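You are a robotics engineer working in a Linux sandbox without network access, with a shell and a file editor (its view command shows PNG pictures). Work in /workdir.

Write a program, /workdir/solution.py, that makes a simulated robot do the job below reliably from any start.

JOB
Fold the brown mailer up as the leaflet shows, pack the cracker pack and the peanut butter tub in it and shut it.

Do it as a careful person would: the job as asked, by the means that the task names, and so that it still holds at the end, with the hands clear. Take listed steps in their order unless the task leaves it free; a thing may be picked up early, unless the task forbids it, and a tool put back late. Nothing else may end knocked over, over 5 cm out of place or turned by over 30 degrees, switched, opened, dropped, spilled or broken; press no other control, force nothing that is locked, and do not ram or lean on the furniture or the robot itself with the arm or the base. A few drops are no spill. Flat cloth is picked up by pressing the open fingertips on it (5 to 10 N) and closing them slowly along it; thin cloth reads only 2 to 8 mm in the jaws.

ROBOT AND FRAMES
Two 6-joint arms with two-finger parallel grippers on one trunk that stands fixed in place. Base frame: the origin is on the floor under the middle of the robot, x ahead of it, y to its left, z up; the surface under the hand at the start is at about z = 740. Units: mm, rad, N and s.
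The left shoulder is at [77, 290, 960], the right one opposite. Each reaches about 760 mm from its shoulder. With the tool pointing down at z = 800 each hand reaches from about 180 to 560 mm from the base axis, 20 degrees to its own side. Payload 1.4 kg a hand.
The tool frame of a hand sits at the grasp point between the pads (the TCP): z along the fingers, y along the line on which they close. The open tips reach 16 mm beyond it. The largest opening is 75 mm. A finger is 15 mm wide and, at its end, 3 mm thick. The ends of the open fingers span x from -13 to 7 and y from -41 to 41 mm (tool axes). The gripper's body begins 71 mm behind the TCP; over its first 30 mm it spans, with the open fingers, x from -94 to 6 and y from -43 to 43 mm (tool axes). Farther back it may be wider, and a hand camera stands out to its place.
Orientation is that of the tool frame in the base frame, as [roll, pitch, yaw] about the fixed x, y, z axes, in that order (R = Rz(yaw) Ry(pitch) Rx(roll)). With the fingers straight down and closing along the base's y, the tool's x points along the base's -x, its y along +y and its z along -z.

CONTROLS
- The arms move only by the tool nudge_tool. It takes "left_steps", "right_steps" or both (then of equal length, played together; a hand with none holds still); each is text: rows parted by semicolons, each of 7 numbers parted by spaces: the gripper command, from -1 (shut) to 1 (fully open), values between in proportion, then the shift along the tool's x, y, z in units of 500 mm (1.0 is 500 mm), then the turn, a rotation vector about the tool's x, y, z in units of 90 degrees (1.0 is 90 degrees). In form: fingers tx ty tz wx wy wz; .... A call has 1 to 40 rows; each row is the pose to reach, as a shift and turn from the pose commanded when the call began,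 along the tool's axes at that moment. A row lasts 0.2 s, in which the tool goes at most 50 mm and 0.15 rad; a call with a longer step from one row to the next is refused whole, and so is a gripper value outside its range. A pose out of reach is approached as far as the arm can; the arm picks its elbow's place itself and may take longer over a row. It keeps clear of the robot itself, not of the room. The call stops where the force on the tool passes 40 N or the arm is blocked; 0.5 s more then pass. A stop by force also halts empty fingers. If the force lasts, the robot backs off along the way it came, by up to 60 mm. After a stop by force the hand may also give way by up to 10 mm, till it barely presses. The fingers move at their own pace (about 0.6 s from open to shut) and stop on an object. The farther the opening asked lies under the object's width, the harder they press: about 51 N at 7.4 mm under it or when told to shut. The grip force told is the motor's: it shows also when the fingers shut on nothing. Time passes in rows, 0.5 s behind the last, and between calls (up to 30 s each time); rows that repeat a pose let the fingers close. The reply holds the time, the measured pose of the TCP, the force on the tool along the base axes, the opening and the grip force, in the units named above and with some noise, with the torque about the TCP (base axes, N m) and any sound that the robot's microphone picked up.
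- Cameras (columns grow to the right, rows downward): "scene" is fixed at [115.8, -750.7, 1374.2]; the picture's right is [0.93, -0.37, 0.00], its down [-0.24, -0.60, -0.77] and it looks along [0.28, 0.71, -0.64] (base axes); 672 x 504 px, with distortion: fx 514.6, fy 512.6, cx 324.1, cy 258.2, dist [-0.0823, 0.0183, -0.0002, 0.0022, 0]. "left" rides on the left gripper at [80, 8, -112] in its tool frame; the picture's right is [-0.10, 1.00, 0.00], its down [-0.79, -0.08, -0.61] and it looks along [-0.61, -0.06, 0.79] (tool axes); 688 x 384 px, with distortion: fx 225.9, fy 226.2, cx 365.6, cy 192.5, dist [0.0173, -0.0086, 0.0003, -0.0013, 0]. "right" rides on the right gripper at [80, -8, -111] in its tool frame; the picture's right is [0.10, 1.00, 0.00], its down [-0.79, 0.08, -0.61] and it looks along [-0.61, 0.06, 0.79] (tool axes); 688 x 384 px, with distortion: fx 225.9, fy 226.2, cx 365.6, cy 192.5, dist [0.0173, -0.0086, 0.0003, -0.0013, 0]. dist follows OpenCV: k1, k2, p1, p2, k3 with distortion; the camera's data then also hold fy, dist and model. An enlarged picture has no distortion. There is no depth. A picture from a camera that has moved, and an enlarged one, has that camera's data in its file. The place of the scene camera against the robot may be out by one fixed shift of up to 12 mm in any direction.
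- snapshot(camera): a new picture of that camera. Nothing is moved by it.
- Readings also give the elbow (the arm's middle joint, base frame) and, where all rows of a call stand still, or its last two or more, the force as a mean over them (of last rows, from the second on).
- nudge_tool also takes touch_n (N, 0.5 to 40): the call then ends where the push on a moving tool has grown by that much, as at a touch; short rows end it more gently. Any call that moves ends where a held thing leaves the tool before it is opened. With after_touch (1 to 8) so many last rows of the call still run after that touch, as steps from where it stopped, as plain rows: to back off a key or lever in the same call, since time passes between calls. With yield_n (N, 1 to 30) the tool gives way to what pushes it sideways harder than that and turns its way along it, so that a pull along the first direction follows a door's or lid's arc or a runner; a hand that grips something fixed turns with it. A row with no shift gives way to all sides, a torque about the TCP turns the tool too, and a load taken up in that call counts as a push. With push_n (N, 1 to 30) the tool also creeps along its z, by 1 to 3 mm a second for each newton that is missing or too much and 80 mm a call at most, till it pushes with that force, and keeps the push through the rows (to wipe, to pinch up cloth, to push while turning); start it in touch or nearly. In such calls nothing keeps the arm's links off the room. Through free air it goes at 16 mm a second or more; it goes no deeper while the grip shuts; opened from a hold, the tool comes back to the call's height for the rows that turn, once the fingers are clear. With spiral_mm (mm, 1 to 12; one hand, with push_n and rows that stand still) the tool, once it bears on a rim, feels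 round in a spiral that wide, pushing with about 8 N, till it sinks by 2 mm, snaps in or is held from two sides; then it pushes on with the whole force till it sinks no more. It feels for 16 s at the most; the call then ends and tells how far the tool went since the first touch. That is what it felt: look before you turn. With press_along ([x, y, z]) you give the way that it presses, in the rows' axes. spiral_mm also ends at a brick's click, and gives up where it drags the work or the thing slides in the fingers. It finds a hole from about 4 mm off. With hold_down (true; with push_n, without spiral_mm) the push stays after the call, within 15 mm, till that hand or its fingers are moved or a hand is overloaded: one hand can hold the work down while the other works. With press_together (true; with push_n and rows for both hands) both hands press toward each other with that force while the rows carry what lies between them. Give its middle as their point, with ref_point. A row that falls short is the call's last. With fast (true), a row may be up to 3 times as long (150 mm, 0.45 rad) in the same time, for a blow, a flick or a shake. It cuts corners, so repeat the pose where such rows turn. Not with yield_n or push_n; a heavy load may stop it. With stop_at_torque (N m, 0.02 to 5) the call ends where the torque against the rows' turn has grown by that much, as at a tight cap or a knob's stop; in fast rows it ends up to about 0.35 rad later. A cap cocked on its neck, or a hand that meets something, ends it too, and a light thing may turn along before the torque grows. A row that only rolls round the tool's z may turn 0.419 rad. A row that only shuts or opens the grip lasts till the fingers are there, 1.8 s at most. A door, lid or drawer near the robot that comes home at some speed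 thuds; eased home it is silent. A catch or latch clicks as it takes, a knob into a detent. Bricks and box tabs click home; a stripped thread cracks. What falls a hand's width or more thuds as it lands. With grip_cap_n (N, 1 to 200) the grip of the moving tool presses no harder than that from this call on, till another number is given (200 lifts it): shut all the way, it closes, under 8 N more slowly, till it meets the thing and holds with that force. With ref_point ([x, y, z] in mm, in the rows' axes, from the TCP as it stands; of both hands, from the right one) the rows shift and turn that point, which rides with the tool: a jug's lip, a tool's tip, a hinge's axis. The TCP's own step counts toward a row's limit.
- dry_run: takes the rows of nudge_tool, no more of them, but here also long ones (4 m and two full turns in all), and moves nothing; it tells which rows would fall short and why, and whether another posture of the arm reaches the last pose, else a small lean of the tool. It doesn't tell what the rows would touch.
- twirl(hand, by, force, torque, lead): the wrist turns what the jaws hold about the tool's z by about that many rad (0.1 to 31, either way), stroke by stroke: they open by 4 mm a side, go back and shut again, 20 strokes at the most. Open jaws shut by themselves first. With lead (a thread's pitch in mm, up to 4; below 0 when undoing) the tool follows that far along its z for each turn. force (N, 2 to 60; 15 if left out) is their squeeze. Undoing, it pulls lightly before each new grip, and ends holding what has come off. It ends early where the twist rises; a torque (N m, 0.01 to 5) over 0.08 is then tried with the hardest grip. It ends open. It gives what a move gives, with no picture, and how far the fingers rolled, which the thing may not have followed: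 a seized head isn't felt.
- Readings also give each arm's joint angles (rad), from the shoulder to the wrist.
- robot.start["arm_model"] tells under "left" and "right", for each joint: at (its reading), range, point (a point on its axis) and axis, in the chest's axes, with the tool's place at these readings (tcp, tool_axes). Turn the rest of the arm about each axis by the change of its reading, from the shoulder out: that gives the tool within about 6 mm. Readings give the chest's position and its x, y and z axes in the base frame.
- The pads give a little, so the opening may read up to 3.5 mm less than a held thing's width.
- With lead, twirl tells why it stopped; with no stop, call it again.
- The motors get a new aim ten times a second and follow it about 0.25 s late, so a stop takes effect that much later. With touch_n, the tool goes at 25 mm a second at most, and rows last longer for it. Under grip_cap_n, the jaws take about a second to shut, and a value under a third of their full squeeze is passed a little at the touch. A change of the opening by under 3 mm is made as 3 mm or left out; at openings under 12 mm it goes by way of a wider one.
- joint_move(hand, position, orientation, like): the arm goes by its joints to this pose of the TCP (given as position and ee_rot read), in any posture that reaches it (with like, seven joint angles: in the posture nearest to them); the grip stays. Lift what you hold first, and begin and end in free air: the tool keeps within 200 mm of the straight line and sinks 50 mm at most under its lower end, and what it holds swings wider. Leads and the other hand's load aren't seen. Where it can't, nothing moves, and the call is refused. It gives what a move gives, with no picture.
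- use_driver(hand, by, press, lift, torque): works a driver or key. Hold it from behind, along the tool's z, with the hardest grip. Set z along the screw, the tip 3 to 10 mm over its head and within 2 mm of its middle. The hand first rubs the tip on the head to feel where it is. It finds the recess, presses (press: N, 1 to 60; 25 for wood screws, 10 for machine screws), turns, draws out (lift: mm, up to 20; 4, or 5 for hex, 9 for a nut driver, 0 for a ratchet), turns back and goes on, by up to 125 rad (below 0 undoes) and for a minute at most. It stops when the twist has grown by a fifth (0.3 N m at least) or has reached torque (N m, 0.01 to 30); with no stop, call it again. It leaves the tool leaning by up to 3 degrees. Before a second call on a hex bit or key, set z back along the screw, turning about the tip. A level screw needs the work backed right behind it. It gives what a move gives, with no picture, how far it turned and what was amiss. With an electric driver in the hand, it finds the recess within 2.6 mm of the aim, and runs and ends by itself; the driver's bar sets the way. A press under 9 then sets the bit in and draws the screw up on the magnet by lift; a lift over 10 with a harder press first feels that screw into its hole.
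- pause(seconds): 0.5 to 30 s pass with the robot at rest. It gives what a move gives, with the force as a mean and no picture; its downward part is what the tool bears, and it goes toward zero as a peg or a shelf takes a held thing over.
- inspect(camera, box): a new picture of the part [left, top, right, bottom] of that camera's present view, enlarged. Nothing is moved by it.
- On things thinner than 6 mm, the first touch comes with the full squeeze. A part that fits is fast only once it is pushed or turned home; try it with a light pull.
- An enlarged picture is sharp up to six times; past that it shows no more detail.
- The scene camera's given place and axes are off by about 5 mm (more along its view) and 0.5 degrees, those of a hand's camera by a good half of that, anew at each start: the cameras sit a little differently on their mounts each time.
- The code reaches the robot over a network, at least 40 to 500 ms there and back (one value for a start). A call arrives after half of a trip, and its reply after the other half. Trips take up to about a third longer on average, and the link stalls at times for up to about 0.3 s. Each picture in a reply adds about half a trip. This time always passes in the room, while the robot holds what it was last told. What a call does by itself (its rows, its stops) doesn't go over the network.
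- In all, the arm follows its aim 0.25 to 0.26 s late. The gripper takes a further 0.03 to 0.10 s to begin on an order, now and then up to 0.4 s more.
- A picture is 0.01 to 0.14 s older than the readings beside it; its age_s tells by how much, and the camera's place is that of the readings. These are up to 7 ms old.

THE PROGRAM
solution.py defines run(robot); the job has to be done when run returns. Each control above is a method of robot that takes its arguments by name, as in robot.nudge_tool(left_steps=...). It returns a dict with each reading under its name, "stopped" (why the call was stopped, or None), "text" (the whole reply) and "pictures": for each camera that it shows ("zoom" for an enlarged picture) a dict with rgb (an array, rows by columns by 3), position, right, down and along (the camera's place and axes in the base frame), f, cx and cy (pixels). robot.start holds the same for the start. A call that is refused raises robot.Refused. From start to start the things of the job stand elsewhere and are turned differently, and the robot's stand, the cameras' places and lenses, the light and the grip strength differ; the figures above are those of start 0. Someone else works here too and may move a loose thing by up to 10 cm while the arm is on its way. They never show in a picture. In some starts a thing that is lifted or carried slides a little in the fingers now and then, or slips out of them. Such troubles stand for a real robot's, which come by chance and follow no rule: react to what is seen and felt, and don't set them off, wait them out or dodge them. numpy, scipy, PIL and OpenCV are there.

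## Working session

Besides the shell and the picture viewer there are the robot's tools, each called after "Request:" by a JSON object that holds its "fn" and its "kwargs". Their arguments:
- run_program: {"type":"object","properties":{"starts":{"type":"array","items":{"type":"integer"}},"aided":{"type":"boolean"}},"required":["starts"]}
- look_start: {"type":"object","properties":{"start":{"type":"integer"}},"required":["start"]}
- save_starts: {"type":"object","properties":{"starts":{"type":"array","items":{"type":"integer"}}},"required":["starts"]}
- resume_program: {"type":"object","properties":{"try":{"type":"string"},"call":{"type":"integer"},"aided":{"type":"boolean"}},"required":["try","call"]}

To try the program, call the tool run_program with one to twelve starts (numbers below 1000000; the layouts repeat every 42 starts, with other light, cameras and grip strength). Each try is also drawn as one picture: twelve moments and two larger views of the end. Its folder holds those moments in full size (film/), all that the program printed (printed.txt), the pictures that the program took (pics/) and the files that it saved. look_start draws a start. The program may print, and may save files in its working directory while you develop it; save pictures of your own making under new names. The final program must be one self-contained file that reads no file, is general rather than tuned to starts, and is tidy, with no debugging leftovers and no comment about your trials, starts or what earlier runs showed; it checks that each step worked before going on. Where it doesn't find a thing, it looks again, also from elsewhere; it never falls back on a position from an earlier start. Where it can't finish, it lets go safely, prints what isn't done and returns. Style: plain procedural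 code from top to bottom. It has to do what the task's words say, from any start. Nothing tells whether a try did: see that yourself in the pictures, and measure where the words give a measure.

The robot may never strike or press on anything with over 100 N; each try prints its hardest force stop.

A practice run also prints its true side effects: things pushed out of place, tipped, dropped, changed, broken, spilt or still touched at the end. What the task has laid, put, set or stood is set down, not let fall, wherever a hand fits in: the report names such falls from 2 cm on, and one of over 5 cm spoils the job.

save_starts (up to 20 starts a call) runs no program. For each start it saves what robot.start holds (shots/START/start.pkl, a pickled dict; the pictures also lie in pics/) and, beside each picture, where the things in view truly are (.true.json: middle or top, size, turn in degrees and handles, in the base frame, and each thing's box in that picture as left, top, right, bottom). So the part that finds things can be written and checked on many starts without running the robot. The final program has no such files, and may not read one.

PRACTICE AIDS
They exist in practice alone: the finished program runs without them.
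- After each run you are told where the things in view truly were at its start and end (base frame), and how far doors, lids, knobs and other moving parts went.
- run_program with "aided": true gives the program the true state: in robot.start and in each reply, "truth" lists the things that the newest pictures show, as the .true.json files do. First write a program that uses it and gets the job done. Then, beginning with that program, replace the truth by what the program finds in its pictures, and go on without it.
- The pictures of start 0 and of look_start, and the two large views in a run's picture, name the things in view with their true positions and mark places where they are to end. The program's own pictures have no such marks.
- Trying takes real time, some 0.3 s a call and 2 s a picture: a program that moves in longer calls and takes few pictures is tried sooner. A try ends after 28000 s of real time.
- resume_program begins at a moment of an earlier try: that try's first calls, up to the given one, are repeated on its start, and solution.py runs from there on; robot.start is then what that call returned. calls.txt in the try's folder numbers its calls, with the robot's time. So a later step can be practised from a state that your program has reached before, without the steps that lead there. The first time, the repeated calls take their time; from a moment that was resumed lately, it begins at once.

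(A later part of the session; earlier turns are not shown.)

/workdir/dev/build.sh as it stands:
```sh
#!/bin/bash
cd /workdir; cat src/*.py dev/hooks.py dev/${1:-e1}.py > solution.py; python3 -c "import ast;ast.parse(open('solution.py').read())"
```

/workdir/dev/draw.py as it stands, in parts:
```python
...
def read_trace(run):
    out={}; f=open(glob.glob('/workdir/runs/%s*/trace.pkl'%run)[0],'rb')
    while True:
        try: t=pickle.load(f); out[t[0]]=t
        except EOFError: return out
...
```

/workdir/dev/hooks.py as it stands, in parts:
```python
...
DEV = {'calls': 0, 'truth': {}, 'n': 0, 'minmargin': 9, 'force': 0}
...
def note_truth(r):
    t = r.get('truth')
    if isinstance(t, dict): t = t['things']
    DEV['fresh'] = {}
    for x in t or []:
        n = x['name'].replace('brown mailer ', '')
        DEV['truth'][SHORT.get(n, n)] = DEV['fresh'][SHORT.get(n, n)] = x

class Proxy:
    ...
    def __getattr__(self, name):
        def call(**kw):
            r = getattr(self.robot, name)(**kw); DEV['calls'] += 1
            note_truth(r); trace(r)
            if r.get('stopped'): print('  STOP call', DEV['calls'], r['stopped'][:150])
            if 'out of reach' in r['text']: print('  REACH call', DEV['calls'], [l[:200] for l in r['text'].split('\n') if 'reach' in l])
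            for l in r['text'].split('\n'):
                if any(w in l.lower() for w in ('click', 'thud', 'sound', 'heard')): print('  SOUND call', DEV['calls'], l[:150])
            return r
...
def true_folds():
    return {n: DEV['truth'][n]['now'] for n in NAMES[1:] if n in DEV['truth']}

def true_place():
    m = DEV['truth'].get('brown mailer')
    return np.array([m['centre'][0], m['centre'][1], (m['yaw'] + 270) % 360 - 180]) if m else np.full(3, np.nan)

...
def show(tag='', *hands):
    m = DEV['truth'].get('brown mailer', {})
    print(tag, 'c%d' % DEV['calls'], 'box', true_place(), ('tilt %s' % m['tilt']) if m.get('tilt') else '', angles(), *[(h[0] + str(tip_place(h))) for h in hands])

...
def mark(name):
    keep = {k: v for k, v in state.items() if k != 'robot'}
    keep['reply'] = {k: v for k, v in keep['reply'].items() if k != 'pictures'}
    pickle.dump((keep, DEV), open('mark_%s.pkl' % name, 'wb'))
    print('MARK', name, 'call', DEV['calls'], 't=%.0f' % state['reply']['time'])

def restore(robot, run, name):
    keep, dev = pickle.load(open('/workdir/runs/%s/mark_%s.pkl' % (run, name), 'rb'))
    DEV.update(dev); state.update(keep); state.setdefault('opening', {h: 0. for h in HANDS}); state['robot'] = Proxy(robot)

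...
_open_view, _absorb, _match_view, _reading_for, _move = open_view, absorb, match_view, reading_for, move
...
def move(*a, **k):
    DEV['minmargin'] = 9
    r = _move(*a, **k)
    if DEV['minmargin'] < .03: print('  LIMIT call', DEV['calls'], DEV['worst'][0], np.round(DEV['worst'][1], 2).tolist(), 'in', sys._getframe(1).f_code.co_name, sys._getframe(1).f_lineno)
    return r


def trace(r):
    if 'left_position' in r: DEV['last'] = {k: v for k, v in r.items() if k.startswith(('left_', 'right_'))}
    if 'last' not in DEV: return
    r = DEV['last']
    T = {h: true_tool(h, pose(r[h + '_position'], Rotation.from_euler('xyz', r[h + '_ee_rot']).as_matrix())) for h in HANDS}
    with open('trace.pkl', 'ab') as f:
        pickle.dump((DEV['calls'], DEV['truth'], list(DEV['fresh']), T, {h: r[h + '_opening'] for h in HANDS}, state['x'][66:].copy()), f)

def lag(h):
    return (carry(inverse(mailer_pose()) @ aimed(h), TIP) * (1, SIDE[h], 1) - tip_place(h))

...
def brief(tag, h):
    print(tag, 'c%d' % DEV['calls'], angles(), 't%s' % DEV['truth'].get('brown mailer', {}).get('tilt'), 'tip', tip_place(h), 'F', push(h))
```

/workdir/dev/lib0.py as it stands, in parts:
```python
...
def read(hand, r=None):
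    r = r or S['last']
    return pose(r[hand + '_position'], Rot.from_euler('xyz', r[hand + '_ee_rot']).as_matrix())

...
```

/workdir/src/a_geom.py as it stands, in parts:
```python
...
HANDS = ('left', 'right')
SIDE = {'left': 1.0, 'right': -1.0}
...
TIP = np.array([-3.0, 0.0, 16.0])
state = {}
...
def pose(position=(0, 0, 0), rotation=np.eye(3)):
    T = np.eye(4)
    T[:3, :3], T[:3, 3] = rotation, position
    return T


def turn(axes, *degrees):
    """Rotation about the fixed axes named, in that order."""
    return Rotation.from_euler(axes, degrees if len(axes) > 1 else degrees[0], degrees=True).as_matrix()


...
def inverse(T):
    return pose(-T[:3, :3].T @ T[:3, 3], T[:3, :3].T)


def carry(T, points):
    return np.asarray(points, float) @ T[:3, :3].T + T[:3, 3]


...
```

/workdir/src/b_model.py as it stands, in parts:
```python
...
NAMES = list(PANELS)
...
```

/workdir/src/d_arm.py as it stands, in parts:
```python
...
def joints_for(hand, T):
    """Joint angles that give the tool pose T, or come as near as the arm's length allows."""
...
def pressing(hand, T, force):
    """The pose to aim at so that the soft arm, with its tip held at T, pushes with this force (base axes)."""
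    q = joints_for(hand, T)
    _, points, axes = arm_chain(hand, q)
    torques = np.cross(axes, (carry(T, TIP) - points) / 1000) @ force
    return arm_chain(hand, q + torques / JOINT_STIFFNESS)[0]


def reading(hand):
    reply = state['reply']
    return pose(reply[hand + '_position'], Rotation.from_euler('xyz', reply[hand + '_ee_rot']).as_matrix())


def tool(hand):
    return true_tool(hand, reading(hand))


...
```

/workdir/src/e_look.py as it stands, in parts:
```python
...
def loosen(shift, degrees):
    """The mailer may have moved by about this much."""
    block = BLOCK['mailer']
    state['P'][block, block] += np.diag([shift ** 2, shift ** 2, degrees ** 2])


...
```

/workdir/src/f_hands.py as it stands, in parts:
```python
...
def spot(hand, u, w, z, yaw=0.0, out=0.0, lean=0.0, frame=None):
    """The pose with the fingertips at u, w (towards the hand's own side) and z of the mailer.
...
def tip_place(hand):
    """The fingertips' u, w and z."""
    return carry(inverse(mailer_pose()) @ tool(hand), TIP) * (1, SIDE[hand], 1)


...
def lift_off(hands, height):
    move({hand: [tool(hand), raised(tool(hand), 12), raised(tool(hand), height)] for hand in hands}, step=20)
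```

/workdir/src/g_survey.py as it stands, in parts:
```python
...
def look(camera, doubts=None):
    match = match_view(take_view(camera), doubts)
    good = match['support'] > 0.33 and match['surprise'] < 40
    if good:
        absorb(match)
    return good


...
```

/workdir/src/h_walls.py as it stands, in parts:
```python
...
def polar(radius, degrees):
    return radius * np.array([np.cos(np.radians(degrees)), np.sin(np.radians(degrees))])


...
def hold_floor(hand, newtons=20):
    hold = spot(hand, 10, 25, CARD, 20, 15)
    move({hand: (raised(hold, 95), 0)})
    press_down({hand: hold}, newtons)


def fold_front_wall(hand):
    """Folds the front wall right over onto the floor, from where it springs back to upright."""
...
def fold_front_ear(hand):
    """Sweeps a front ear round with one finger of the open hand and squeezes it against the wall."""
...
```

```bash
cd /workdir; tail -30 runs/031_start16/calls.txt | cut -c1-200; python3 - <<'E'
import sys; sys.path.insert(0,'dev')
from draw import *
tr=read_trace('031')
for c in range(71,80):
    _,truth,fresh,tools,op,x=tr[c]
    M=pose((x[0],x[1],740),turn('z',x[2]))
    print(c,[carry(inverse(M)@tools[h],TIP) for h in HANDS],op)
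E
python3 dev/draw.py 031 74,75,76 rt 1.0 "(-80,-40,60)"
```

```text
65 110.9 s nudge_tool
66 112.6 s nudge_tool
67 115.0 s nudge_tool
68 116.8 s nudge_tool
69 116.9 s snapshot
70 117.9 s snapshot
71 119.7 s nudge_tool
72 121.1 s nudge_tool
73 124.9 s nudge_tool
74 127.5 s nudge_tool
75 128.8 s nudge_tool
76 132.4 s nudge_tool
77 135.0 s nudge_tool
78 137.2 s nudge_tool
79 142.2 s nudge_tool
80 143.8 s nudge_tool
81 145.7 s nudge_tool
82 148.3 s nudge_tool
83 150.1 s nudge_tool
84 152.1 s nudge_tool
85 153.4 s nudge_tool
86 156.6 s nudge_tool
87 159.0 s nudge_tool
88 164.0 s nudge_tool
89 165.6 s nudge_tool
90 167.6 s nudge_tool
91 169.9 s nudge_tool
92 172.7 s nudge_tool
93 172.8 s snapshot
94 173.0 s snapshot
71 [array([11.8, 25.5, 99.9]), array([ -30.3, -137.8,  105.8])] {'left': 0.0, 'right': 0.0}
72 [array([11.5, 23.8, 23.4]), array([ -30.3, -137.6,  105.8])] {'left': 0.0, 'right': 0.0}
73 [array([ 8.2, 26.5,  1.1]), array([ -30.2, -137.6,  105.8])] {'left': 0.0, 'right': 0.0}
74 [array([ 8.9, 26.9,  1.1]), array([-155.3,  -78.1,   88.5])] {'left': 0.0, 'right': 0.0}
75 [array([ 8.9, 26.9,  1.1]), array([-162.9,  -80.2,   12. ])] {'left': 0.0, 'right': 0.0}
76 [array([ 9. , 26.8,  1. ]), array([-158.4,  -81.7,    1.1])] {'left': 0.0, 'right': 0.0}
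77 [array([ 8.9, 26.9,  1.1]), array([-173.2,  -91.3,   89.6])] {'left': 0.0, 'right': 0.0}
78 [array([ 8.9, 26.9,  1.1]), array([-139.2, -157.4,   20.8])] {'left': 0.0, 'right': 69.5}
79 [array([ 8.9, 26.9,  1.1]), array([-82.9, -70.7,  13.9])] {'left': 0.0, 'right': 7.2}
```

View /tmp/a.png

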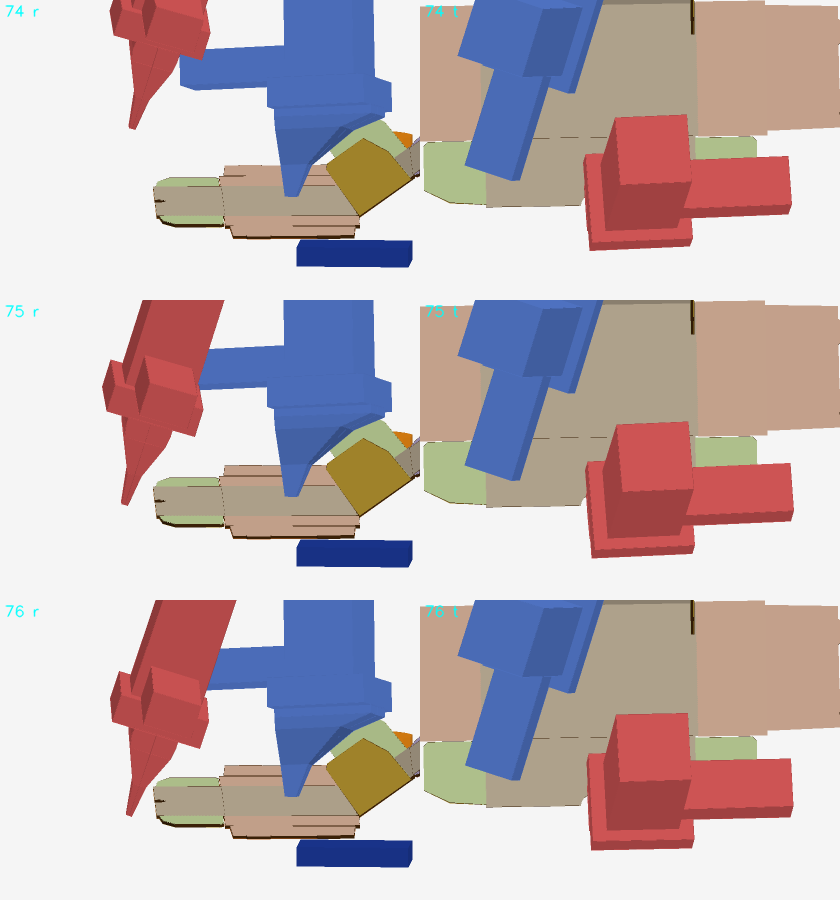

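```bash
cd /workdir; python3 - <<'E'
s=open('dev/hooks.py').read()
s=s.replace("            note_truth(r); trace(r)\n","            note_truth(r); trace(r)\n            open('texts.txt', 'a').write('#%d %s\\n%s\\n' % (DEV['calls'], name, r['text'][:1800]))\n")
open('dev/hooks.py','w').write(s)
E
cat > dev/e1.py <<'E'

def run(robot):
    restore(robot,'028_start16','pre')
    state['folds']['back']=36; state['x'][66]+=35; loosen(12,6)
    move({k:(spot(k,0,140,120,30,10,10),0) for k in HANDS})
    D={'left back ear':4,'right back ear':4,'back':6}
    look('left',D); look('right',D)
    h='right'
    def at(s, z):
        return spot(h, -s, 70, z, 90, np.interp(s, (70, 130), (25, 8)), np.interp(s, (100, 135), (0, -13)))
    def rep(tag):
        print(tag,DEV['calls'],'tip',tip_place(h),'lag',lag(h),'dq',np.degrees(joints_for(h,state['command'][h])-joints_for(h,reading(h))),'q',np.round(joints_for(h,reading(h)),2).tolist(), state['reply'][h+'_wrist_force'])
    move({h:at(144,95)}); rep('a'); move({h:at(145,16)},step=25); rep('b')
    move({h:at(144,95)}); rep('a')
    hold_floor('left'); rep('held')
    move({h:at(145,16)},step=25); rep('b')
    print(state['reply']['text'])
E
dev/build.sh
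```

```text
(no output)
```

Request:
{"fn": "resume_program", "kwargs": {"try": "028_start16", "call": 67}}

```text
start 16: the program ran to its end; ended at 131 s after 10 calls; force stops 0; side effects: taster is still touched; picture: runs/032_start16/film.png
truly, at the start (base frame, mm): brown mailer middle [317.0, -63.0, 741.0], turned -121.0 degrees; cracker pack middle [428.0, -468.0, 749.0], turned 176.0 degrees; brown mailer inside top [321.0, -65.0, 743.0], turned -121.0 degrees; peanut butter tub middle [460.0, 274.0, 752.0], turned -111.0 degrees; brown mailer left front ear middle [302.0, 104.0, 741.0], turned to -0.0 degrees (shut 90.0, open 0.0); brown mailer left outer wall middle [392.0, 60.0, 741.0], turned to 0.0 degrees (shut 90.0, open 0.0); brown mailer left wall top middle [411.0, 92.0, 741.0], turned to 0.0 degrees (shut 90.0, open 0.0); brown mailer left inner wall middle [431.0, 124.0, 741.0], turned to 0.0 degrees (shut 90.0, open 0.0); brown mailer front wall middle [231.0, -10.0, 741.0], turned to 0.0 degrees (shut 90.0, open 0.0); brown mailer right outer wall middle [243.0, -185.0, 741.0], turned to 0.0 degrees (shut 90.0, open 0.0); brown mailer right back ear middle [333.0, -230.0, 741.0], turned to 0.0 degrees (shut 90.0, open 0.0); brown mailer left back ear middle [473.0, 1.0, 741.0], turned to 0.0 degrees (shut 90.0, open 0.0); brown mailer right wall top middle [223.0, -217.0, 741.0], turned to 0.0 degrees (shut 90.0, open 0.0); brown mailer right inner wall middle [204.0, -249.0, 741.0], turned to 0.0 degrees (shut 90.0, open 0.0); brown mailer right front ear middle [162.0, -126.0, 741.0], turned to -0.0 degrees (shut 90.0, open 0.0); brown mailer back wall middle [404.0, -115.0, 741.0], turned to -0.0 degrees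 (shut 90.0, open 0.0)
truly, at the end (base frame, mm): brown mailer middle [363.0, -48.0, 741.0], turned -89.0 degrees; cracker pack middle [428.0, -468.0, 749.0], turned 176.0 degrees; brown mailer inside top [367.0, -48.0, 743.0], turned -89.0 degrees; peanut butter tub middle [460.0, 274.0, 752.0], turned -111.0 degrees; brown mailer right front ear middle [266.0, -185.0, 742.0], turned to 0.0 degrees (shut 90.0, open 0.0); brown mailer back wall middle [458.0, -46.0, 762.0], turned to 35.4 degrees (shut 90.0, open 0.0); brown mailer left back ear middle [437.0, 59.0, 785.0], turned to 88.8 degrees (shut 90.0, open 0.0); brown mailer front wall middle [262.0, -50.0, 742.0], turned to 0.1 degrees (shut 90.0, open 0.0); brown mailer left outer wall middle [361.0, 95.0, 742.0], turned to 0.1 degrees (shut 90.0, open 0.0); brown mailer left front ear middle [261.0, 85.0, 742.0], turned to 0.0 degrees (shut 90.0, open 0.0); brown mailer left wall top middle [360.0, 133.0, 742.0], turned to 0.3 degrees (shut 90.0, open 0.0); brown mailer right back ear middle [441.0, -151.0, 785.0], turned to 90.7 degrees (shut 90.0, open 0.0); brown mailer right outer wall middle [366.0, -191.0, 742.0], turned to 0.1 degrees (shut 90.0, open 0.0); brown mailer lid middle [539.0, -45.0, 819.0], turned to -0.5 degrees (shut 90.0, open 0.0); brown mailer right wall top middle [366.0, -229.0, 742.0], turned to 0.1 degrees (shut 90.0, open 0.0); brown mailer left inner wall middle [359.0, 170.0, 742.0], turned to -0.0 degrees (shut 90.0, open 0.0)
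truly, parts that move: brown mailer left front ear turns from 90 (shut) to 0 (open) degrees: -0 at the start, -0 to -0 on the way, 0 at the end; brown mailer left outer wall turns from 90 (shut) to 0 (open) degrees: 0 at the start, 0 to 0.1 on the way, 0.1 at the end; brown mailer left wall top turns from 90 (shut) to 0 (open) degrees: 0 at the start, 0 to 0.3 on the way, 0.3 at the end; brown mailer left inner wall turns from 90 (shut) to 0 (open) degrees: 0 at the start, 0 to 0 on the way, -0 at the end; brown mailer front wall turns from 90 (shut) to 0 (open) degrees: 0 at the start, 0 to 0.1 on the way, 0.1 at the end; brown mailer right outer wall turns from 90 (shut) to 0 (open) degrees: 0 at the start, 0 to 0.1 on the way, 0.1 at the end; brown mailer right back ear turns from 90 (shut) to 0 (open) degrees: 0 at the start, 0 to 90.7 on the way, 90.7 at the end; brown mailer left back ear turns from 90 (shut) to 0 (open) degrees: 0 at the start, 0 to 88.8 on the way, 88.8 at the end
  look 69 left ok sup 0.62 surp 3 est-true [-6.5  3.2  1. ] lbe=88(89) rbe=91(91) B=34(35)
  look 70 right ok sup 0.56 surp 5 est-true [-5.5  4.4  1.3] lbe=88(89) rbe=91(91) B=34(35)
a 71 tip [-156.5   78.4   89.4] lag [12.5 -8.4  5.6] dq [ 0.3 -1.6 -0.6 -1.9  1.3  0.9] q [0.78, 0.22, 2.16, 0.91, 1.28, -0.89] [2.5, 0.6, -0.7]
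b 72 tip [-163.6   81.1   10.2] lag [ 18.6 -11.1   5.8] dq [-0.2 -1.5 -1.2 -1.6  1.4  0.7] q [0.79, 0.43, 2.3, 0.57, 1.28, -0.88] [-1.6, -1.2, 2.5]
a 73 tip [-158.1   78.6   86.1] lag [14.1 -8.6  8.9] dq [ 0.1 -2.7 -0.4 -1.9  1.4  1. ] q [0.78, 0.24, 2.16, 0.91, 1.28, -0.89] [0.1, -0.5, -2.8]
held 76 tip [-158.3   78.2   86.2] lag [14.3 -8.2  8.8] dq [-0.  -2.8 -0.3 -1.9  1.4  0.9] q [0.78, 0.24, 2.16, 0.91, 1.28, -0.89] [-0.6, 0.2, -1.2]
b 77 tip [-163.    81.4   11.4] lag [ 18.  -11.4   4.6] dq [-0.1 -1.2 -1.2 -1.8  1.4  0.9] q [0.79, 0.42, 2.3, 0.57, 1.28, -0.88] [0.4, 0.0, 0.1]
time: 130.9
left_position: [368.1, -24.9, 759.7]
left_ee_rot: [-2.882, 0.121, 2.83]
left_wrist_force: [-0.9, 0.6, 18.6]
left_wrist_torque: [0.08, 0.1, 0.0]
left_opening: 0.0
left_grip_force: 42.3
left_joint angles: [0.703, 0.871, 0.0, 1.497, 0.564, 1.375, 0.398]
left_elbow: [229.1, 156.9, 1129.9]
right_position: [203.5, -134.0, 765.7]
right_ee_rot: [2.836, 0.126, -1.513]
right_wrist_force: [0.4, 0.0, 0.1]
right_wrist_torque: [-0.07, 0.0, 0.03]
right_opening: 0.0
right_grip_force: 41.6
right_joint angles: [0.787, 0.422, 0.0, 2.297, 0.572, 1.276, -0.883]
right_elbow: [150.9, -209.1, 1201.1]
right joints allow a turn about the tool's z of: [3.142, -0.175]
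chest position: [-0.1, -0.1, 960.0]
chest axes: [[1.0, 0.0, 0.0002], [0.0, 1.0, 0.0], [-0.0002, 0.0, 1.0]]
```

```bash
cd /workdir; cat runs/028_start16/printed.txt | cut -c1-260 | tail -42; grep -n "left_wrist_force\|right_wrist_force\|^#" runs/032_start16/texts.txt | head -30
```

```text
right c35 box [332. -42.  -7.]  rbe=91
left c45 box [332. -42.  -7.]  lbe=92 rbe=91
MARK ears call 45 t=82
  look 47 left ok sup 0.64 surp 1 est-true [-3.9  3.6  0.8] lbe=91(92) rbe=91(91)
  look 48 right ok sup 0.61 surp 0 est-true [-3.8  3.6  0.8] lbe=91(92) rbe=90(91)
  LIMIT call 49 left [0.51, 1.28, 0.38, 1.64, 1.5, 0.39] in take_back_ear 857
  LIMIT call 50 left [0.51, 1.37, 0.38, 1.55, 1.5, 0.39] in take_back_ear 858
  LIMIT call 52 left [0.51, 1.33, 0.46, 1.5, 1.5, 0.39] in settle 540
True
took c54 lbe=89 rbe=91 t0 tip [101.2 106.8  41.9] F [-0.8  0.5 -3.2]
50 c55 B=52 lbe=89 rbe=91 t0 tip [ 51.1 106.2  52.5] F [ 1.4 -0.  -5.1]
 c55 box [332. -41.  -7.]  B=52 lbe=89 rbe=91
  look 56 right ok sup 0.68 surp 0 est-true [-3.8  3.   1. ] lbe=86(89) rbe=90(91) B=53(52)
True
took c60 B=52 lbe=89 rbe=90 t0 tip [ 58.2 104.2  54.7] F [-0.1  0.1 -1.4]
open c61 B=52 lbe=89 rbe=90 t0 tip [ 58.2 104.2  54.7] F [-0.1  0.1 -1.4]
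  REACH call 63 ["right hand out of reach, approached as far as the arm can: row 18 (row 18: the arm would meet the robot's body; short by 4.0 mm and 0.052 rad)"]
90 c63 B=89 lbe=89 rbe=90 t0 tip [ 26.3 105.3  39.3] F [ 0. -0.  0.]
 c63 box [332. -42.  -7.]  B=89 lbe=89 rbe=90
  look 64 left ok sup 0.69 surp 0 est-true [-5.9  4.8  0.7] lbe=90(89) rbe=90(90) B=89(89)
MARK b90 call 64 t=108
slid c65 box [365. -48.   1.]  B=90 lbe=89 rbe=98
open c66 B=35 lbe=89 rbe=91 t0 tip [ 65.3 107.9  24.8] F [-1.4  0.1  5.9]
away c67 box [363. -48.   1.]  B~35 lbe=89 rbe=91
MARK pre call 67 t=115
1:#68 nudge_tool
5:left_wrist_force: [-1.2, 0.7, -0.1]
13:right_wrist_force: [-4.8, -2.1, -1.1]
23:#69 snapshot
25:#70 snapshot
27:#71 nudge_tool
31:left_wrist_force: [-0.3, 1.0, 0.6]
39:right_wrist_force: [2.5, 0.6, -0.7]
48:#72 nudge_tool
52:left_wrist_force: [-1.8, 0.8, 0.1]
60:right_wrist_force: [-1.6, -1.2, 2.5]
69:#73 nudge_tool
73:left_wrist_force: [-0.7, 0.3, 0.0]
81:right_wrist_force: [0.1, -0.5, -2.8]
90:#74 nudge_tool
94:left_wrist_force: [3.4, -1.9, 0.2]
102:right_wrist_force: [-0.9, 0.2, -0.9]
111:#75 nudge_tool
115:left_wrist_force: [1.4, 0.2, 1.5]
123:right_wrist_force: [-0.6, 0.4, -0.3]
132:#76 nudge_tool
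136:left_wrist_force: [0.9, -1.1, 19.1]
144:right_wrist_force: [-0.6, 0.2, -1.2]
153:#77 nudge_tool
157:left_wrist_force: [-0.9, 0.6, 18.6]
165:right_wrist_force: [0.4, 0.0, 0.1]
```

```bash
cd /workdir; python3 - <<'E'
s=open('dev/hooks.py').read()
s=s.replace("    r = _move(*a, **k)\n","    r = _move(*a, **k)\n    pickle.dump((DEV['calls'], dict(state['command']), DEV['last']), open('sync.pkl', 'ab'))\n")
s+='''

def resync(h):
    T = state['command'][h]
    state['reply'] = state['robot'].joint_move(hand=h, position=T[:3, 3].tolist(), orientation=Rotation.from_matrix(T[:3, :3]).as_euler('xyz').tolist())
'''
open('dev/hooks.py','w').write(s)
E
cat > dev/e1.py <<'E'

def run(robot):
    restore(robot,'028_start16','pre')
    state['folds']['back']=36; state['x'][66]+=35; loosen(12,6)
    move({k:(spot(k,0,140,120,30,10,10),0) for k in HANDS})
    print(lag('left'),lag('right'))
    resync('left'); resync('right'); print(state['reply']['text'])
    print(lag('left'),lag('right'))
    D={'left back ear':4,'right back ear':4,'back':6}
    look('left',D); look('right',D)
    mark('pre')
    hold_floor('left')
    fold_front_wall('right'); show('front'); state['folds']['front']=90
    mark('front')
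    fold_front_ear('right'); show('ear')
    lift_off(['left'],100); move({k:spot(k,-20,140,110,60,20) for k in HANDS})
    hold_floor('right')
    fold_front_ear('left'); show('ear')
    lift_off(['right'],100)
    move({k:(spot(k,30,140,130,10,10,0),0) for k in HANDS})
    state['folds'].update({'left front ear':91,'right front ear':91}); D.update({'left front ear':8,'right front ear':8,'front':6}); loosen(3,2)
    look('left',D); look('right',D); show()
    mark('fronts')
E
dev/build.sh
```

```text
(no output)
```

Request:
{"fn": "resume_program", "kwargs": {"try": "028_start16", "call": 67, "aided": true}}

```text
start 16: the program ran to its end; ended at 177 s after 30 calls; force stops 0; side effects: none; picture: runs/033_start16/film.png
truly, at the start (base frame, mm): brown mailer middle [317.0, -63.0, 741.0], turned -121.0 degrees; cracker pack middle [428.0, -468.0, 749.0], turned 176.0 degrees; brown mailer inside top [321.0, -65.0, 743.0], turned -121.0 degrees; peanut butter tub middle [460.0, 274.0, 752.0], turned -111.0 degrees; brown mailer left front ear middle [302.0, 104.0, 741.0], turned to -0.0 degrees (shut 90.0, open 0.0); brown mailer left outer wall middle [392.0, 60.0, 741.0], turned to 0.0 degrees (shut 90.0, open 0.0); brown mailer left wall top middle [411.0, 92.0, 741.0], turned to 0.0 degrees (shut 90.0, open 0.0); brown mailer left inner wall middle [431.0, 124.0, 741.0], turned to 0.0 degrees (shut 90.0, open 0.0); brown mailer front wall middle [231.0, -10.0, 741.0], turned to 0.0 degrees (shut 90.0, open 0.0); brown mailer right outer wall middle [243.0, -185.0, 741.0], turned to 0.0 degrees (shut 90.0, open 0.0); brown mailer right back ear middle [333.0, -230.0, 741.0], turned to 0.0 degrees (shut 90.0, open 0.0); brown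 mailer left back ear middle [473.0, 1.0, 741.0], turned to 0.0 degrees (shut 90.0, open 0.0); brown mailer right wall top middle [223.0, -217.0, 741.0], turned to 0.0 degrees (shut 90.0, open 0.0); brown mailer right inner wall middle [204.0, -249.0, 741.0], turned to 0.0 degrees (shut 90.0, open 0.0); brown mailer right front ear middle [162.0, -126.0, 741.0], turned to -0.0 degrees (shut 90.0, open 0.0); brown mailer back wall middle [404.0, -115.0, 741.0], turned to -0.0 degrees (shut 90.0, open 0.0)
truly, at the end (base frame, mm): brown mailer middle [366.0, -47.0, 741.0], turned -88.0 degrees; cracker pack middle [428.0, -468.0, 749.0], turned 176.0 degrees; brown mailer inside top [370.0, -47.0, 743.0], turned -88.0 degrees; peanut butter tub middle [460.0, 274.0, 752.0], turned -111.0 degrees; brown mailer right back ear middle [446.0, -149.0, 785.0], turned to 90.6 degrees (shut 90.0, open 0.0); brown mailer left back ear middle [438.0, 61.0, 785.0], turned to 88.8 degrees (shut 90.0, open 0.0); brown mailer right outer wall middle [371.0, -190.0, 742.0], turned to 0.0 degrees (shut 90.0, open 0.0); brown mailer right wall top middle [372.0, -228.0, 742.0], turned to 0.1 degrees (shut 90.0, open 0.0); brown mailer left outer wall middle [360.0, 96.0, 742.0], turned to 0.1 degrees (shut 90.0, open 0.0); brown mailer left wall top middle [359.0, 134.0, 742.0], turned to 0.3 degrees (shut 90.0, open 0.0); brown mailer right inner wall middle [374.0, -265.0, 742.0], turned to -0.0 degrees (shut 90.0, open 0.0); brown mailer left inner wall middle [358.0, 171.0, 742.0], turned to -0.0 degrees (shut 90.0, open 0.0); brown mailer left lid wing middle [538.0, 82.0, 819.0], turned to 0.1 degrees (shut 90.0, open 0.0); brown mailer right lid wing middle [547.0, -164.0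, 819.0], turned to 0.1 degrees (shut 90.0, open 0.0); brown mailer right front ear middle [271.0, -186.0, 742.0], turned to 0.0 degrees (shut 90.0, open 0.0); brown mailer left front ear middle [261.0, 84.0, 742.0], turned to 0.0 degrees (shut 90.0, open 0.0)
truly, parts that move: brown mailer left front ear turns from 90 (shut) to 0 (open) degrees: -0 at the start, -0 to -0 on the way, 0 at the end; brown mailer left outer wall turns from 90 (shut) to 0 (open) degrees: 0 at the start, 0 to 0.1 on the way, 0.1 at the end; brown mailer left wall top turns from 90 (shut) to 0 (open) degrees: 0 at the start, 0 to 0.3 on the way, 0.3 at the end; brown mailer left inner wall turns from 90 (shut) to 0 (open) degrees: 0 at the start, 0 to 0 on the way, -0 at the end; brown mailer front wall turns from 90 (shut) to 0 (open) degrees: 0 at the start, 0 to 0.1 on the way, 0.1 at the end; brown mailer right outer wall turns from 90 (shut) to 0 (open) degrees: 0 at the start, 0 to 0.1 on the way, 0 at the end; brown mailer right back ear turns from 90 (shut) to 0 (open) degrees: 0 at the start, 0 to 90.7 on the way, 90.6 at the end; brown mailer left back ear turns from 90 (shut) to 0 (open) degrees: 0 at the start, 0 to 88.8 on the way, 88.8 at the end
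[ 0.5 -1.8 -1. ] [11.9 -7.5 13.9]
time: 118.1
left_position: [378.7, 95.6, 879.5]
left_ee_rot: [-3.072, 0.281, 2.524]
left_wrist_force: [-2.5, 0.5, -0.1]
left_wrist_torque: [-0.02, -0.04, 0.0]
left_opening: 0.0
left_grip_force: 42.3
left_joint angles: [0.539, 0.377, 0.0, 1.77, 0.719, 1.478, -0.077]
left_elbow: [161.0, 240.2, 1205.2]
right_position: [340.0, -183.2, 873.1]
right_ee_rot: [3.074, 0.229, -2.729]
right_wrist_force: [-4.7, -3.2, -2.0]
right_wrist_torque: [0.01, -0.01, 0.06]
right_opening: 0.0
right_grip_force: 41.6
right_joint angles: [0.358, 0.162, 0.0, 2.072, 0.682, 1.491, -0.052]
right_elbow: [119.2, -278.0, 1220.9]
chest position: [0.1, -0.1, 960.0]
chest axes: [[1.0, 0.0, 0.0], [0.0, 1.0, 0.0], [0.0, 0.0, 1.0]]
[ 0.3 -0.8 -0.7] [ 2.7 -1.   2.8]
  look 71 left ok sup 0.62 surp 2 est-true [-5.9  4.   1.1] lbe=88(89) rbe=91(91) B=34(35)
  look 72 right ok sup 0.60 surp 2 est-true [-5.5  4.6  1.3] lbe=88(89) rbe=91(91) B=35(35)
MARK pre call 72 t=118
front c80 box [366. -47.   2.]  B=35 lbe=89 rbe=91
MARK front call 80 t=138
ear c84 box [366. -47.   2.]  B=35 lbe=89 rbe=91
ear c93 box [366. -47.   2.]  B=35 lbe=89 rbe=91
  look 96 left ok sup 0.39 surp 1 est-true [-5.8  3.6  1.3] lbe=88(89) rbe=91(91) B=35(35) lfe=101(0) rfe=91(0) F=92(0)
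  look 97 right ok sup 0.37 surp 0 est-true [-5.3  3.8  1.2] lbe=88(89) rbe=90(91) B=35(35) lfe=98(0) rfe=101(0) F=91(0)
 c97 box [366. -47.   2.]  B~35 lbe=89 rbe=91
MARK fronts call 97 t=177
```

```bash
cd /workdir; cat > dev/tips.py <<'E'
import sys; sys.path.insert(0,'/workdir/dev')
from draw import *
tr=read_trace(sys.argv[1])
for c in range(int(sys.argv[2]),int(sys.argv[3])+1):
    if c not in tr: continue
    _,truth,fresh,tools,op,x=tr[c]
    M=pose((x[0],x[1],740),turn('z',x[2])); m=truth.get('brown mailer',{})
    print(c,*[(carry(inverse(M)@tools[h],TIP)*(1,SIDE[h],1)) for h in HANDS],list(op.values()),m.get('centre'),m.get('yaw'),m.get('tilt'),{n:truth[n]['now'] for n in NAMES[1:] if n in fresh and abs(truth[n]['now'])>1.5})
E
python3 dev/tips.py 033 75 81; grep -A16 "^#7[89]" runs/033_start16/texts.txt | grep "right_wrist\|^#"
```

```text
75 [ 9.6 26.5  1.1] [-19.2 133.  117.7] [0.0, 0.0] [363.0, -48.0, 741.0] -89.0 0 {'back': 35.4, 'left back ear': 88.8, 'right back ear': 90.7}
76 [ 9.6 26.5  1.2] [-140.4   69.9   95.5] [0.0, 0.0] [363.0, -48.0, 741.0] -89.0 0 {'back': 35.4, 'left back ear': 88.8, 'right back ear': 90.7}
77 [ 9.6 26.5  1.2] [-143.    70.    17.3] [0.0, 0.0] [363.0, -48.0, 741.0] -89.0 0 {'back': 35.4, 'left back ear': 88.8, 'right back ear': 90.7}
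78 [ 9.7 26.5  1.1] [-132.6   71.     1.9] [0.0, 0.0] [363.0, -48.0, 741.0] -89.0 0 {'back': 35.4, 'left back ear': 88.8, 'right back ear': 90.7}
79 [11.2 27.   1.1] [-80.   65.   53.3] [0.0, 0.0] [366.0, -47.0, 741.0] -88.0 0 {'back': 35.4, 'left back ear': 88.8, 'right back ear': 90.6}
80 [11.1 27.   1.1] [-80.8  65.6 145.7] [0.0, 0.0] [366.0, -47.0, 741.0] -88.0 0 {'back': 35.4, 'left back ear': 88.8, 'right back ear': 90.6}
81 [11.2 27.1  1.1] [-122.1  148.3   25.9] [0.0, 69.5] [366.0, -47.0, 741.0] -88.0 0 {'back': 35.4, 'left back ear': 88.8, 'right back ear': 90.6}
#78 nudge_tool
right_wrist_force: [-4.8, 1.2, 3.6]
right_wrist_torque: [-0.07, 0.16, 0.02]
#79 nudge_tool
right_wrist_force: [-1.3, -0.4, -0.4]
right_wrist_torque: [-0.03, -0.06, -0.04]
```

```bash
cd /workdir; cat > dev/e1.py <<'E'

def run(robot):
    restore(robot,'033_start16','pre')
    hold_floor('left')
    hand='right'
    for lean,N in ((-13,7),(-5,7),(-5,10)):
        def at(s, z):
            return spot(hand, -s, 55, z, 90, 8, lean)
        edge,length=134.5,68
        inward = carry(at(0, 0), TIP) - carry(at(1, 0), TIP)
        def aim(s, z, side, down):
            return pressing(hand, at(s, z), side * inward - (0, 0, down))
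        def place():
            offset = carry(tool(hand), TIP) - carry(at(0, 0), TIP)
            return np.array([-offset @ inward, offset[2]])
        def around(degrees, radius, newtons=0.0):
            return aim(*(polar(radius, degrees) + crease), *polar(newtons, degrees))
        move({hand: at(146,95)})
        move({hand: at(edge + 12, 16)}, step=25)
        move({hand: [aim(edge + 12, 0, 0, 3)]}, step=6); brief('land',hand)
        move({hand: [aim(edge, 0, N, 3)]}, step=6); brief('side',hand)
        crease = place() - (length, 0)
        for d in (0,5,10,15,20,30,40):
            move({hand: around(d,length,N)},step=6); brief(d,hand); print('     ',state['reply'][hand+'_wrist_force'],true_place())
            if d>=15 and true_folds()['front']<2: break
        if true_folds()['front']>10: break
        lift_off([hand],90); loosen(3,1); look('right')
E
dev/build.sh
```

```text
(no output)
```

Request:
{"fn": "resume_program", "kwargs": {"try": "033_start16", "call": 72, "aided": true}}

```text
start 16: the program ran to its end; ended at 165 s after 34 calls; force stops 0; side effects: taster is still touched; picture: runs/034_start16/film.png
truly, at the start (base frame, mm): brown mailer middle [317.0, -63.0, 741.0], turned -121.0 degrees; cracker pack middle [428.0, -468.0, 749.0], turned 176.0 degrees; brown mailer inside top [321.0, -65.0, 743.0], turned -121.0 degrees; peanut butter tub middle [460.0, 274.0, 752.0], turned -111.0 degrees; brown mailer left front ear middle [302.0, 104.0, 741.0], turned to -0.0 degrees (shut 90.0, open 0.0); brown mailer left outer wall middle [392.0, 60.0, 741.0], turned to 0.0 degrees (shut 90.0, open 0.0); brown mailer left wall top middle [411.0, 92.0, 741.0], turned to 0.0 degrees (shut 90.0, open 0.0);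 brown mailer left inner wall middle [431.0, 124.0, 741.0], turned to 0.0 degrees (shut 90.0, open 0.0); brown mailer front wall middle [231.0, -10.0, 741.0], turned to 0.0 degrees (shut 90.0, open 0.0); brown mailer right outer wall middle [243.0, -185.0, 741.0], turned to 0.0 degrees (shut 90.0, open 0.0); brown mailer right back ear middle [333.0, -230.0, 741.0], turned to 0.0 degrees (shut 90.0, open 0.0); brown mailer left back ear middle [473.0, 1.0, 741.0], turned to 0.0 degrees (shut 90.0, open 0.0); brown mailer right wall top middle [223.0, -217.0, 741.0], turned to 0.0 degrees (shut 90.0, open 0.0); brown mailer right inner wall middle [204.0, -249.0, 741.0], turned to 0.0 degrees (shut 90.0, open 0.0); brown mailer right front ear middle [162.0, -126.0, 741.0], turned to -0.0 degrees (shut 90.0, open 0.0); brown mailer back wall middle [404.0, -115.0, 741.0], turned to -0.0 degrees (shut 90.0, open 0.0)
truly, at the end (base frame, mm): brown mailer middle [375.0, -45.0, 741.0], turned -85.0 degrees; cracker pack middle [428.0, -468.0, 749.0], turned 176.0 degrees; brown mailer inside top [379.0, -45.0, 743.0], turned -85.0 degrees; peanut butter tub middle [460.0, 274.0, 752.0], turned -111.0 degrees; brown mailer back wall middle [469.0, -38.0, 762.0], turned to 35.7 degrees (shut 90.0, open 0.0); brown mailer left back ear middle [442.0, 66.0, 785.0], turned to 88.8 degrees (shut 90.0, open 0.0); brown mailer left outer wall middle [363.0, 97.0, 742.0], turned to 0.3 degrees (shut 90.0, open 0.0); brown mailer front wall middle [274.0, -53.0, 741.0], turned to 0.0 degrees (shut 90.0, open 0.0); brown mailer left front ear middle [265.0, 81.0, 742.0], turned to 0.0 degrees (shut 90.0, open 0.0); brown mailer left wall top middle [360.0, 135.0, 742.0], turned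 to 0.1 degrees (shut 90.0, open 0.0); brown mailer right back ear middle [459.0, -143.0, 785.0], turned to 90.5 degrees (shut 90.0, open 0.0); brown mailer right front ear middle [286.0, -188.0, 742.0], turned to 0.0 degrees (shut 90.0, open 0.0); brown mailer right outer wall middle [386.0, -188.0, 742.0], turned to 0.0 degrees (shut 90.0, open 0.0); brown mailer lid middle [550.0, -31.0, 819.0], turned to -0.5 degrees (shut 90.0, open 0.0); brown mailer left inner wall middle [357.0, 172.0, 742.0], turned to -0.0 degrees (shut 90.0, open 0.0); brown mailer left lid wing middle [541.0, 92.0, 820.0], turned to 0.1 degrees (shut 90.0, open 0.0)
truly, parts that move: brown mailer left front ear turns from 90 (shut) to 0 (open) degrees: -0 at the start, -0 to -0 on the way, 0 at the end; brown mailer left outer wall turns from 90 (shut) to 0 (open) degrees: 0 at the start, 0 to 0.7 on the way, 0.3 at the end; brown mailer left wall top turns from 90 (shut) to 0 (open) degrees: 0 at the start, 0 to 0.3 on the way, 0.1 at the end; brown mailer left inner wall turns from 90 (shut) to 0 (open) degrees: 0 at the start, 0 to 0 on the way, -0 at the end; brown mailer front wall turns from 90 (shut) to 0 (open) degrees: 0 at the start, 0 to 8.3 on the way, 0 at the end; brown mailer right outer wall turns from 90 (shut) to 0 (open) degrees: 0 at the start, 0 to 0.1 on the way, 0 at the end; brown mailer right back ear turns from 90 (shut) to 0 (open) degrees: 0 at the start, 0 to 90.7 on the way, 90.5 at the end; brown mailer left back ear turns from 90 (shut) to 0 (open) degrees: 0 at the start, 0 to 88.8 on the way, 88.8 at the end
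 by 6.0 mm and 0.017 rad)']
10 c82 B=35 lbe=89 rbe=91 t0 tip [-132.7   55.9    1.9] F [ 0. -0.  0.]
      [-9.2, -1.3, 4.0] [363. -48.   1.]
  REACH call 83 ['right hand out of reach, approached as far as the arm can: row 1 (row 1: the arm would meet the other arm; short by 6.0 mm and 0.017 rad)']
15 c83 B=35 lbe=89 rbe=91 t0 tip [-132.7   55.9    1.9] F [ 0. -0.  0.]
      [-9.2, -1.4, 3.2] [363. -48.   1.]
  look 85 right ok sup 0.60 surp 1 est-true [-4.4  4.3  1.1] 
land c88 B=35 lbe=89 rbe=91 t0 tip [-99.2  35.2   4.6] F [-7.3  0.4  2. ]
side c89 B=35 lbe=89 rbe=91 t0 tip [-42.2  18.4  14.4] F [-10.6   2.6  10.7]
  REACH call 90 ['right hand out of reach, approached as far as the arm can: row 1 (row 1: the arm would meet the other arm; short by 5.0 mm and 0.0 rad)']
0 c90 B=35 lbe=89 rbe=91 t0 tip [-42.4  18.4  14.4] F [ 0. -0.  0.]
      [-0.8, 0.6, -0.2] [363. -48.   1.]
  REACH call 91 ['right hand out of reach, approached as far as the arm can: row 1 (row 1: the arm would meet the other arm; short by 6.0 mm and 0.017 rad)']
5 c91 B=35 lbe=89 rbe=91 t0 tip [-42.4  18.4  14.4] F [ 0. -0.  0.]
      [-1.3, 0.2, 0.6] [363. -48.   1.]
  REACH call 92 ['right hand out of reach, approached as far as the arm can: row 1 (row 1: the arm would meet the other arm; short by 6.0 mm and 0.017 rad)']
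10 c92 B=35 lbe=89 rbe=91 t0 tip [-42.4  18.4  14.3] F [ 0. -0.  0.]
      [-0.8, 0.0, 1.0] [363. -48.   1.]
  REACH call 93 ['right hand out of reach, approached as far as the arm can: row 1 (row 1: the arm would meet the other arm; short by 6.0 mm and 0.017 rad)']
15 c93 B=35 lbe=89 rbe=91 t0 tip [-42.4  18.4  14.3] F [ 0. -0.  0.]
      [-0.9, 0.5, 0.9] [363. -48.   1.]
  look 95 right ok sup 0.39 surp 0 est-true [-4.9  4.7  0.6] 
land c98 B=35 lbe=89 rbe=91 t0 tip [-146.    57.7    1.5] F [-0.2 -0.6 -5.2]
side c99 B=36 lbe=89 rbe=91 t0 tip [-127.    58.7    1.6] F [ 8.7 -0.8 -2.4]
0 c100 B=36 lbe=89 rbe=91 t0 tip [-119.1   61.2    2.1] F [ 8.6 -1.1  0.9]
      [-5.5, 0.8, -0.6] [372. -46.   4.]
5 c101 F=2 B=36 lbe=89 rbe=91 t0 tip [-118.    61.5    4.2] F [ 8.2 -1.1  2.2]
      [-11.7, -4.8, 0.2] [373. -45.   4.]
10 c102 F=5 B=36 lbe=89 rbe=90 t0 tip [-116.9   61.8    8.2] F [ 7.8 -1.   4.3]
      [-6.6, -0.9, -2.0] [374. -45.   4.]
15 c103 F=8 B=36 lbe=89 rbe=90 t0 tip [-115.7   62.2   12.1] F [ 7.4 -1.1  3.9]
      [-7.5, -1.4, -3.4] [374. -45.   4.]
20 c104 B=36 lbe=89 rbe=90 t0 tip [-72.5  36.7  30.5] F [ 2.3  0.1 -1.5]
      [-2.1, 0.9, 0.4] [375. -45.   5.]
```

```bash
cd /workdir; for r in runs/0{05,06,07,08,09,10,11,12,15,16,17,18,19,20,21,22,23,24,25,26}*; do echo "== $r"; grep -i "F=\|front" $r/printed.txt | cut -c1-170 | awk 'NR<=3 || NR%6==0' | head -7; done; ls runs/033_start16 runs/016_start16
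```

```text
== runs/005_start1
edge ([350.0, 84.0, 741.0], -88.0, 0) F=0 B=-0 L=0 rfe=-0 lbe=0 rbe=0 lo=0 ro=0 rt=0 ri=0 lw=0 rw=0
 ([350.0, 84.0, 741.0], -88.0, 0) F=0 B=-0 L=0 rfe=-0 lbe=0 rbe=0 lo=0 ro=0 rt=0 ri=0 lw=0 rw=0
 ([350.0, 84.0, 741.0], -88.0, 0) F=0 B=-0 L=0 rfe=-0 lbe=0 rbe=0 lo=0 ro=0 rt=0 ri=0 lw=0 rw=0
 ([350.0, 84.0, 741.0], -88.0, 0) F=0 B=-0 L=0 rfe=-0 lbe=0 rbe=0 lo=0 ro=0 rt=0 ri=0 lw=0 rw=0
in -85 ([350.0, 84.0, 741.0], -88.0, 0) F=0 B=-0 L=0 T=-0 lbe=0 rbe=0 lo=0 ro=0 rt=0 ri=0 lw=0 rw=0
in -60 ([350.0, 84.0, 741.0], -88.0, 0) F=0 B=-0 L=0 T=-0 lbe=0 rbe=0 lo=0 ro=0 rt=0 ri=0 lw=0 rw=0
== runs/006_start1
edge ([350.0, 84.0, 741.0], -88.0, 0) F=-0 B=0 L=0 rfe=0 lbe=0 rbe=0 lo=0 ro=0 rt=-0 ri=-0 lw=0 rw=0
up ([350.0, 84.0, 741.0], -88.0, 0) F=-0 B=0 L=0 rfe=-0 lbe=0 rbe=0 lo=0 ro=0 rt=-0 ri=-0 lw=0 rw=0
end ([350.0, 84.0, 741.0], -88.0, 0) F=-0 B=0 L=0 rfe=-0 lbe=0 rbe=0 lo=0 ro=0 rt=-0 ri=-0 lw=0 rw=0
== runs/007_start1
== runs/008_start1
== runs/009_start1
== runs/010_start1
== runs/011_start1
== runs/012_start1
== runs/015_start16
== runs/016_start16
== runs/017_start16
== runs/018_start16
== runs/019_start16
== runs/020_start16
== runs/021_start16
== runs/022_start16
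== runs/023_start16
== runs/024_start16
== runs/025_start16
== runs/026_start16
runs/016_start16:
calls.txt
film
film.png
mark_b125.pkl
mark_back.pkl
pics
printed.txt
solution.py

runs/033_start16:
calls.txt
film
film.png
fit_071.jpg
fit_072.jpg
fit_096.jpg
fit_097.jpg
mark_front.pkl
mark_fronts.pkl
mark_pre.pkl
pics
printed.txt
solution.py
sync.pkl
texts.txt
trace.pkl
view_071.pkl
view_072.pkl
view_096.pkl
view_097.pkl
```

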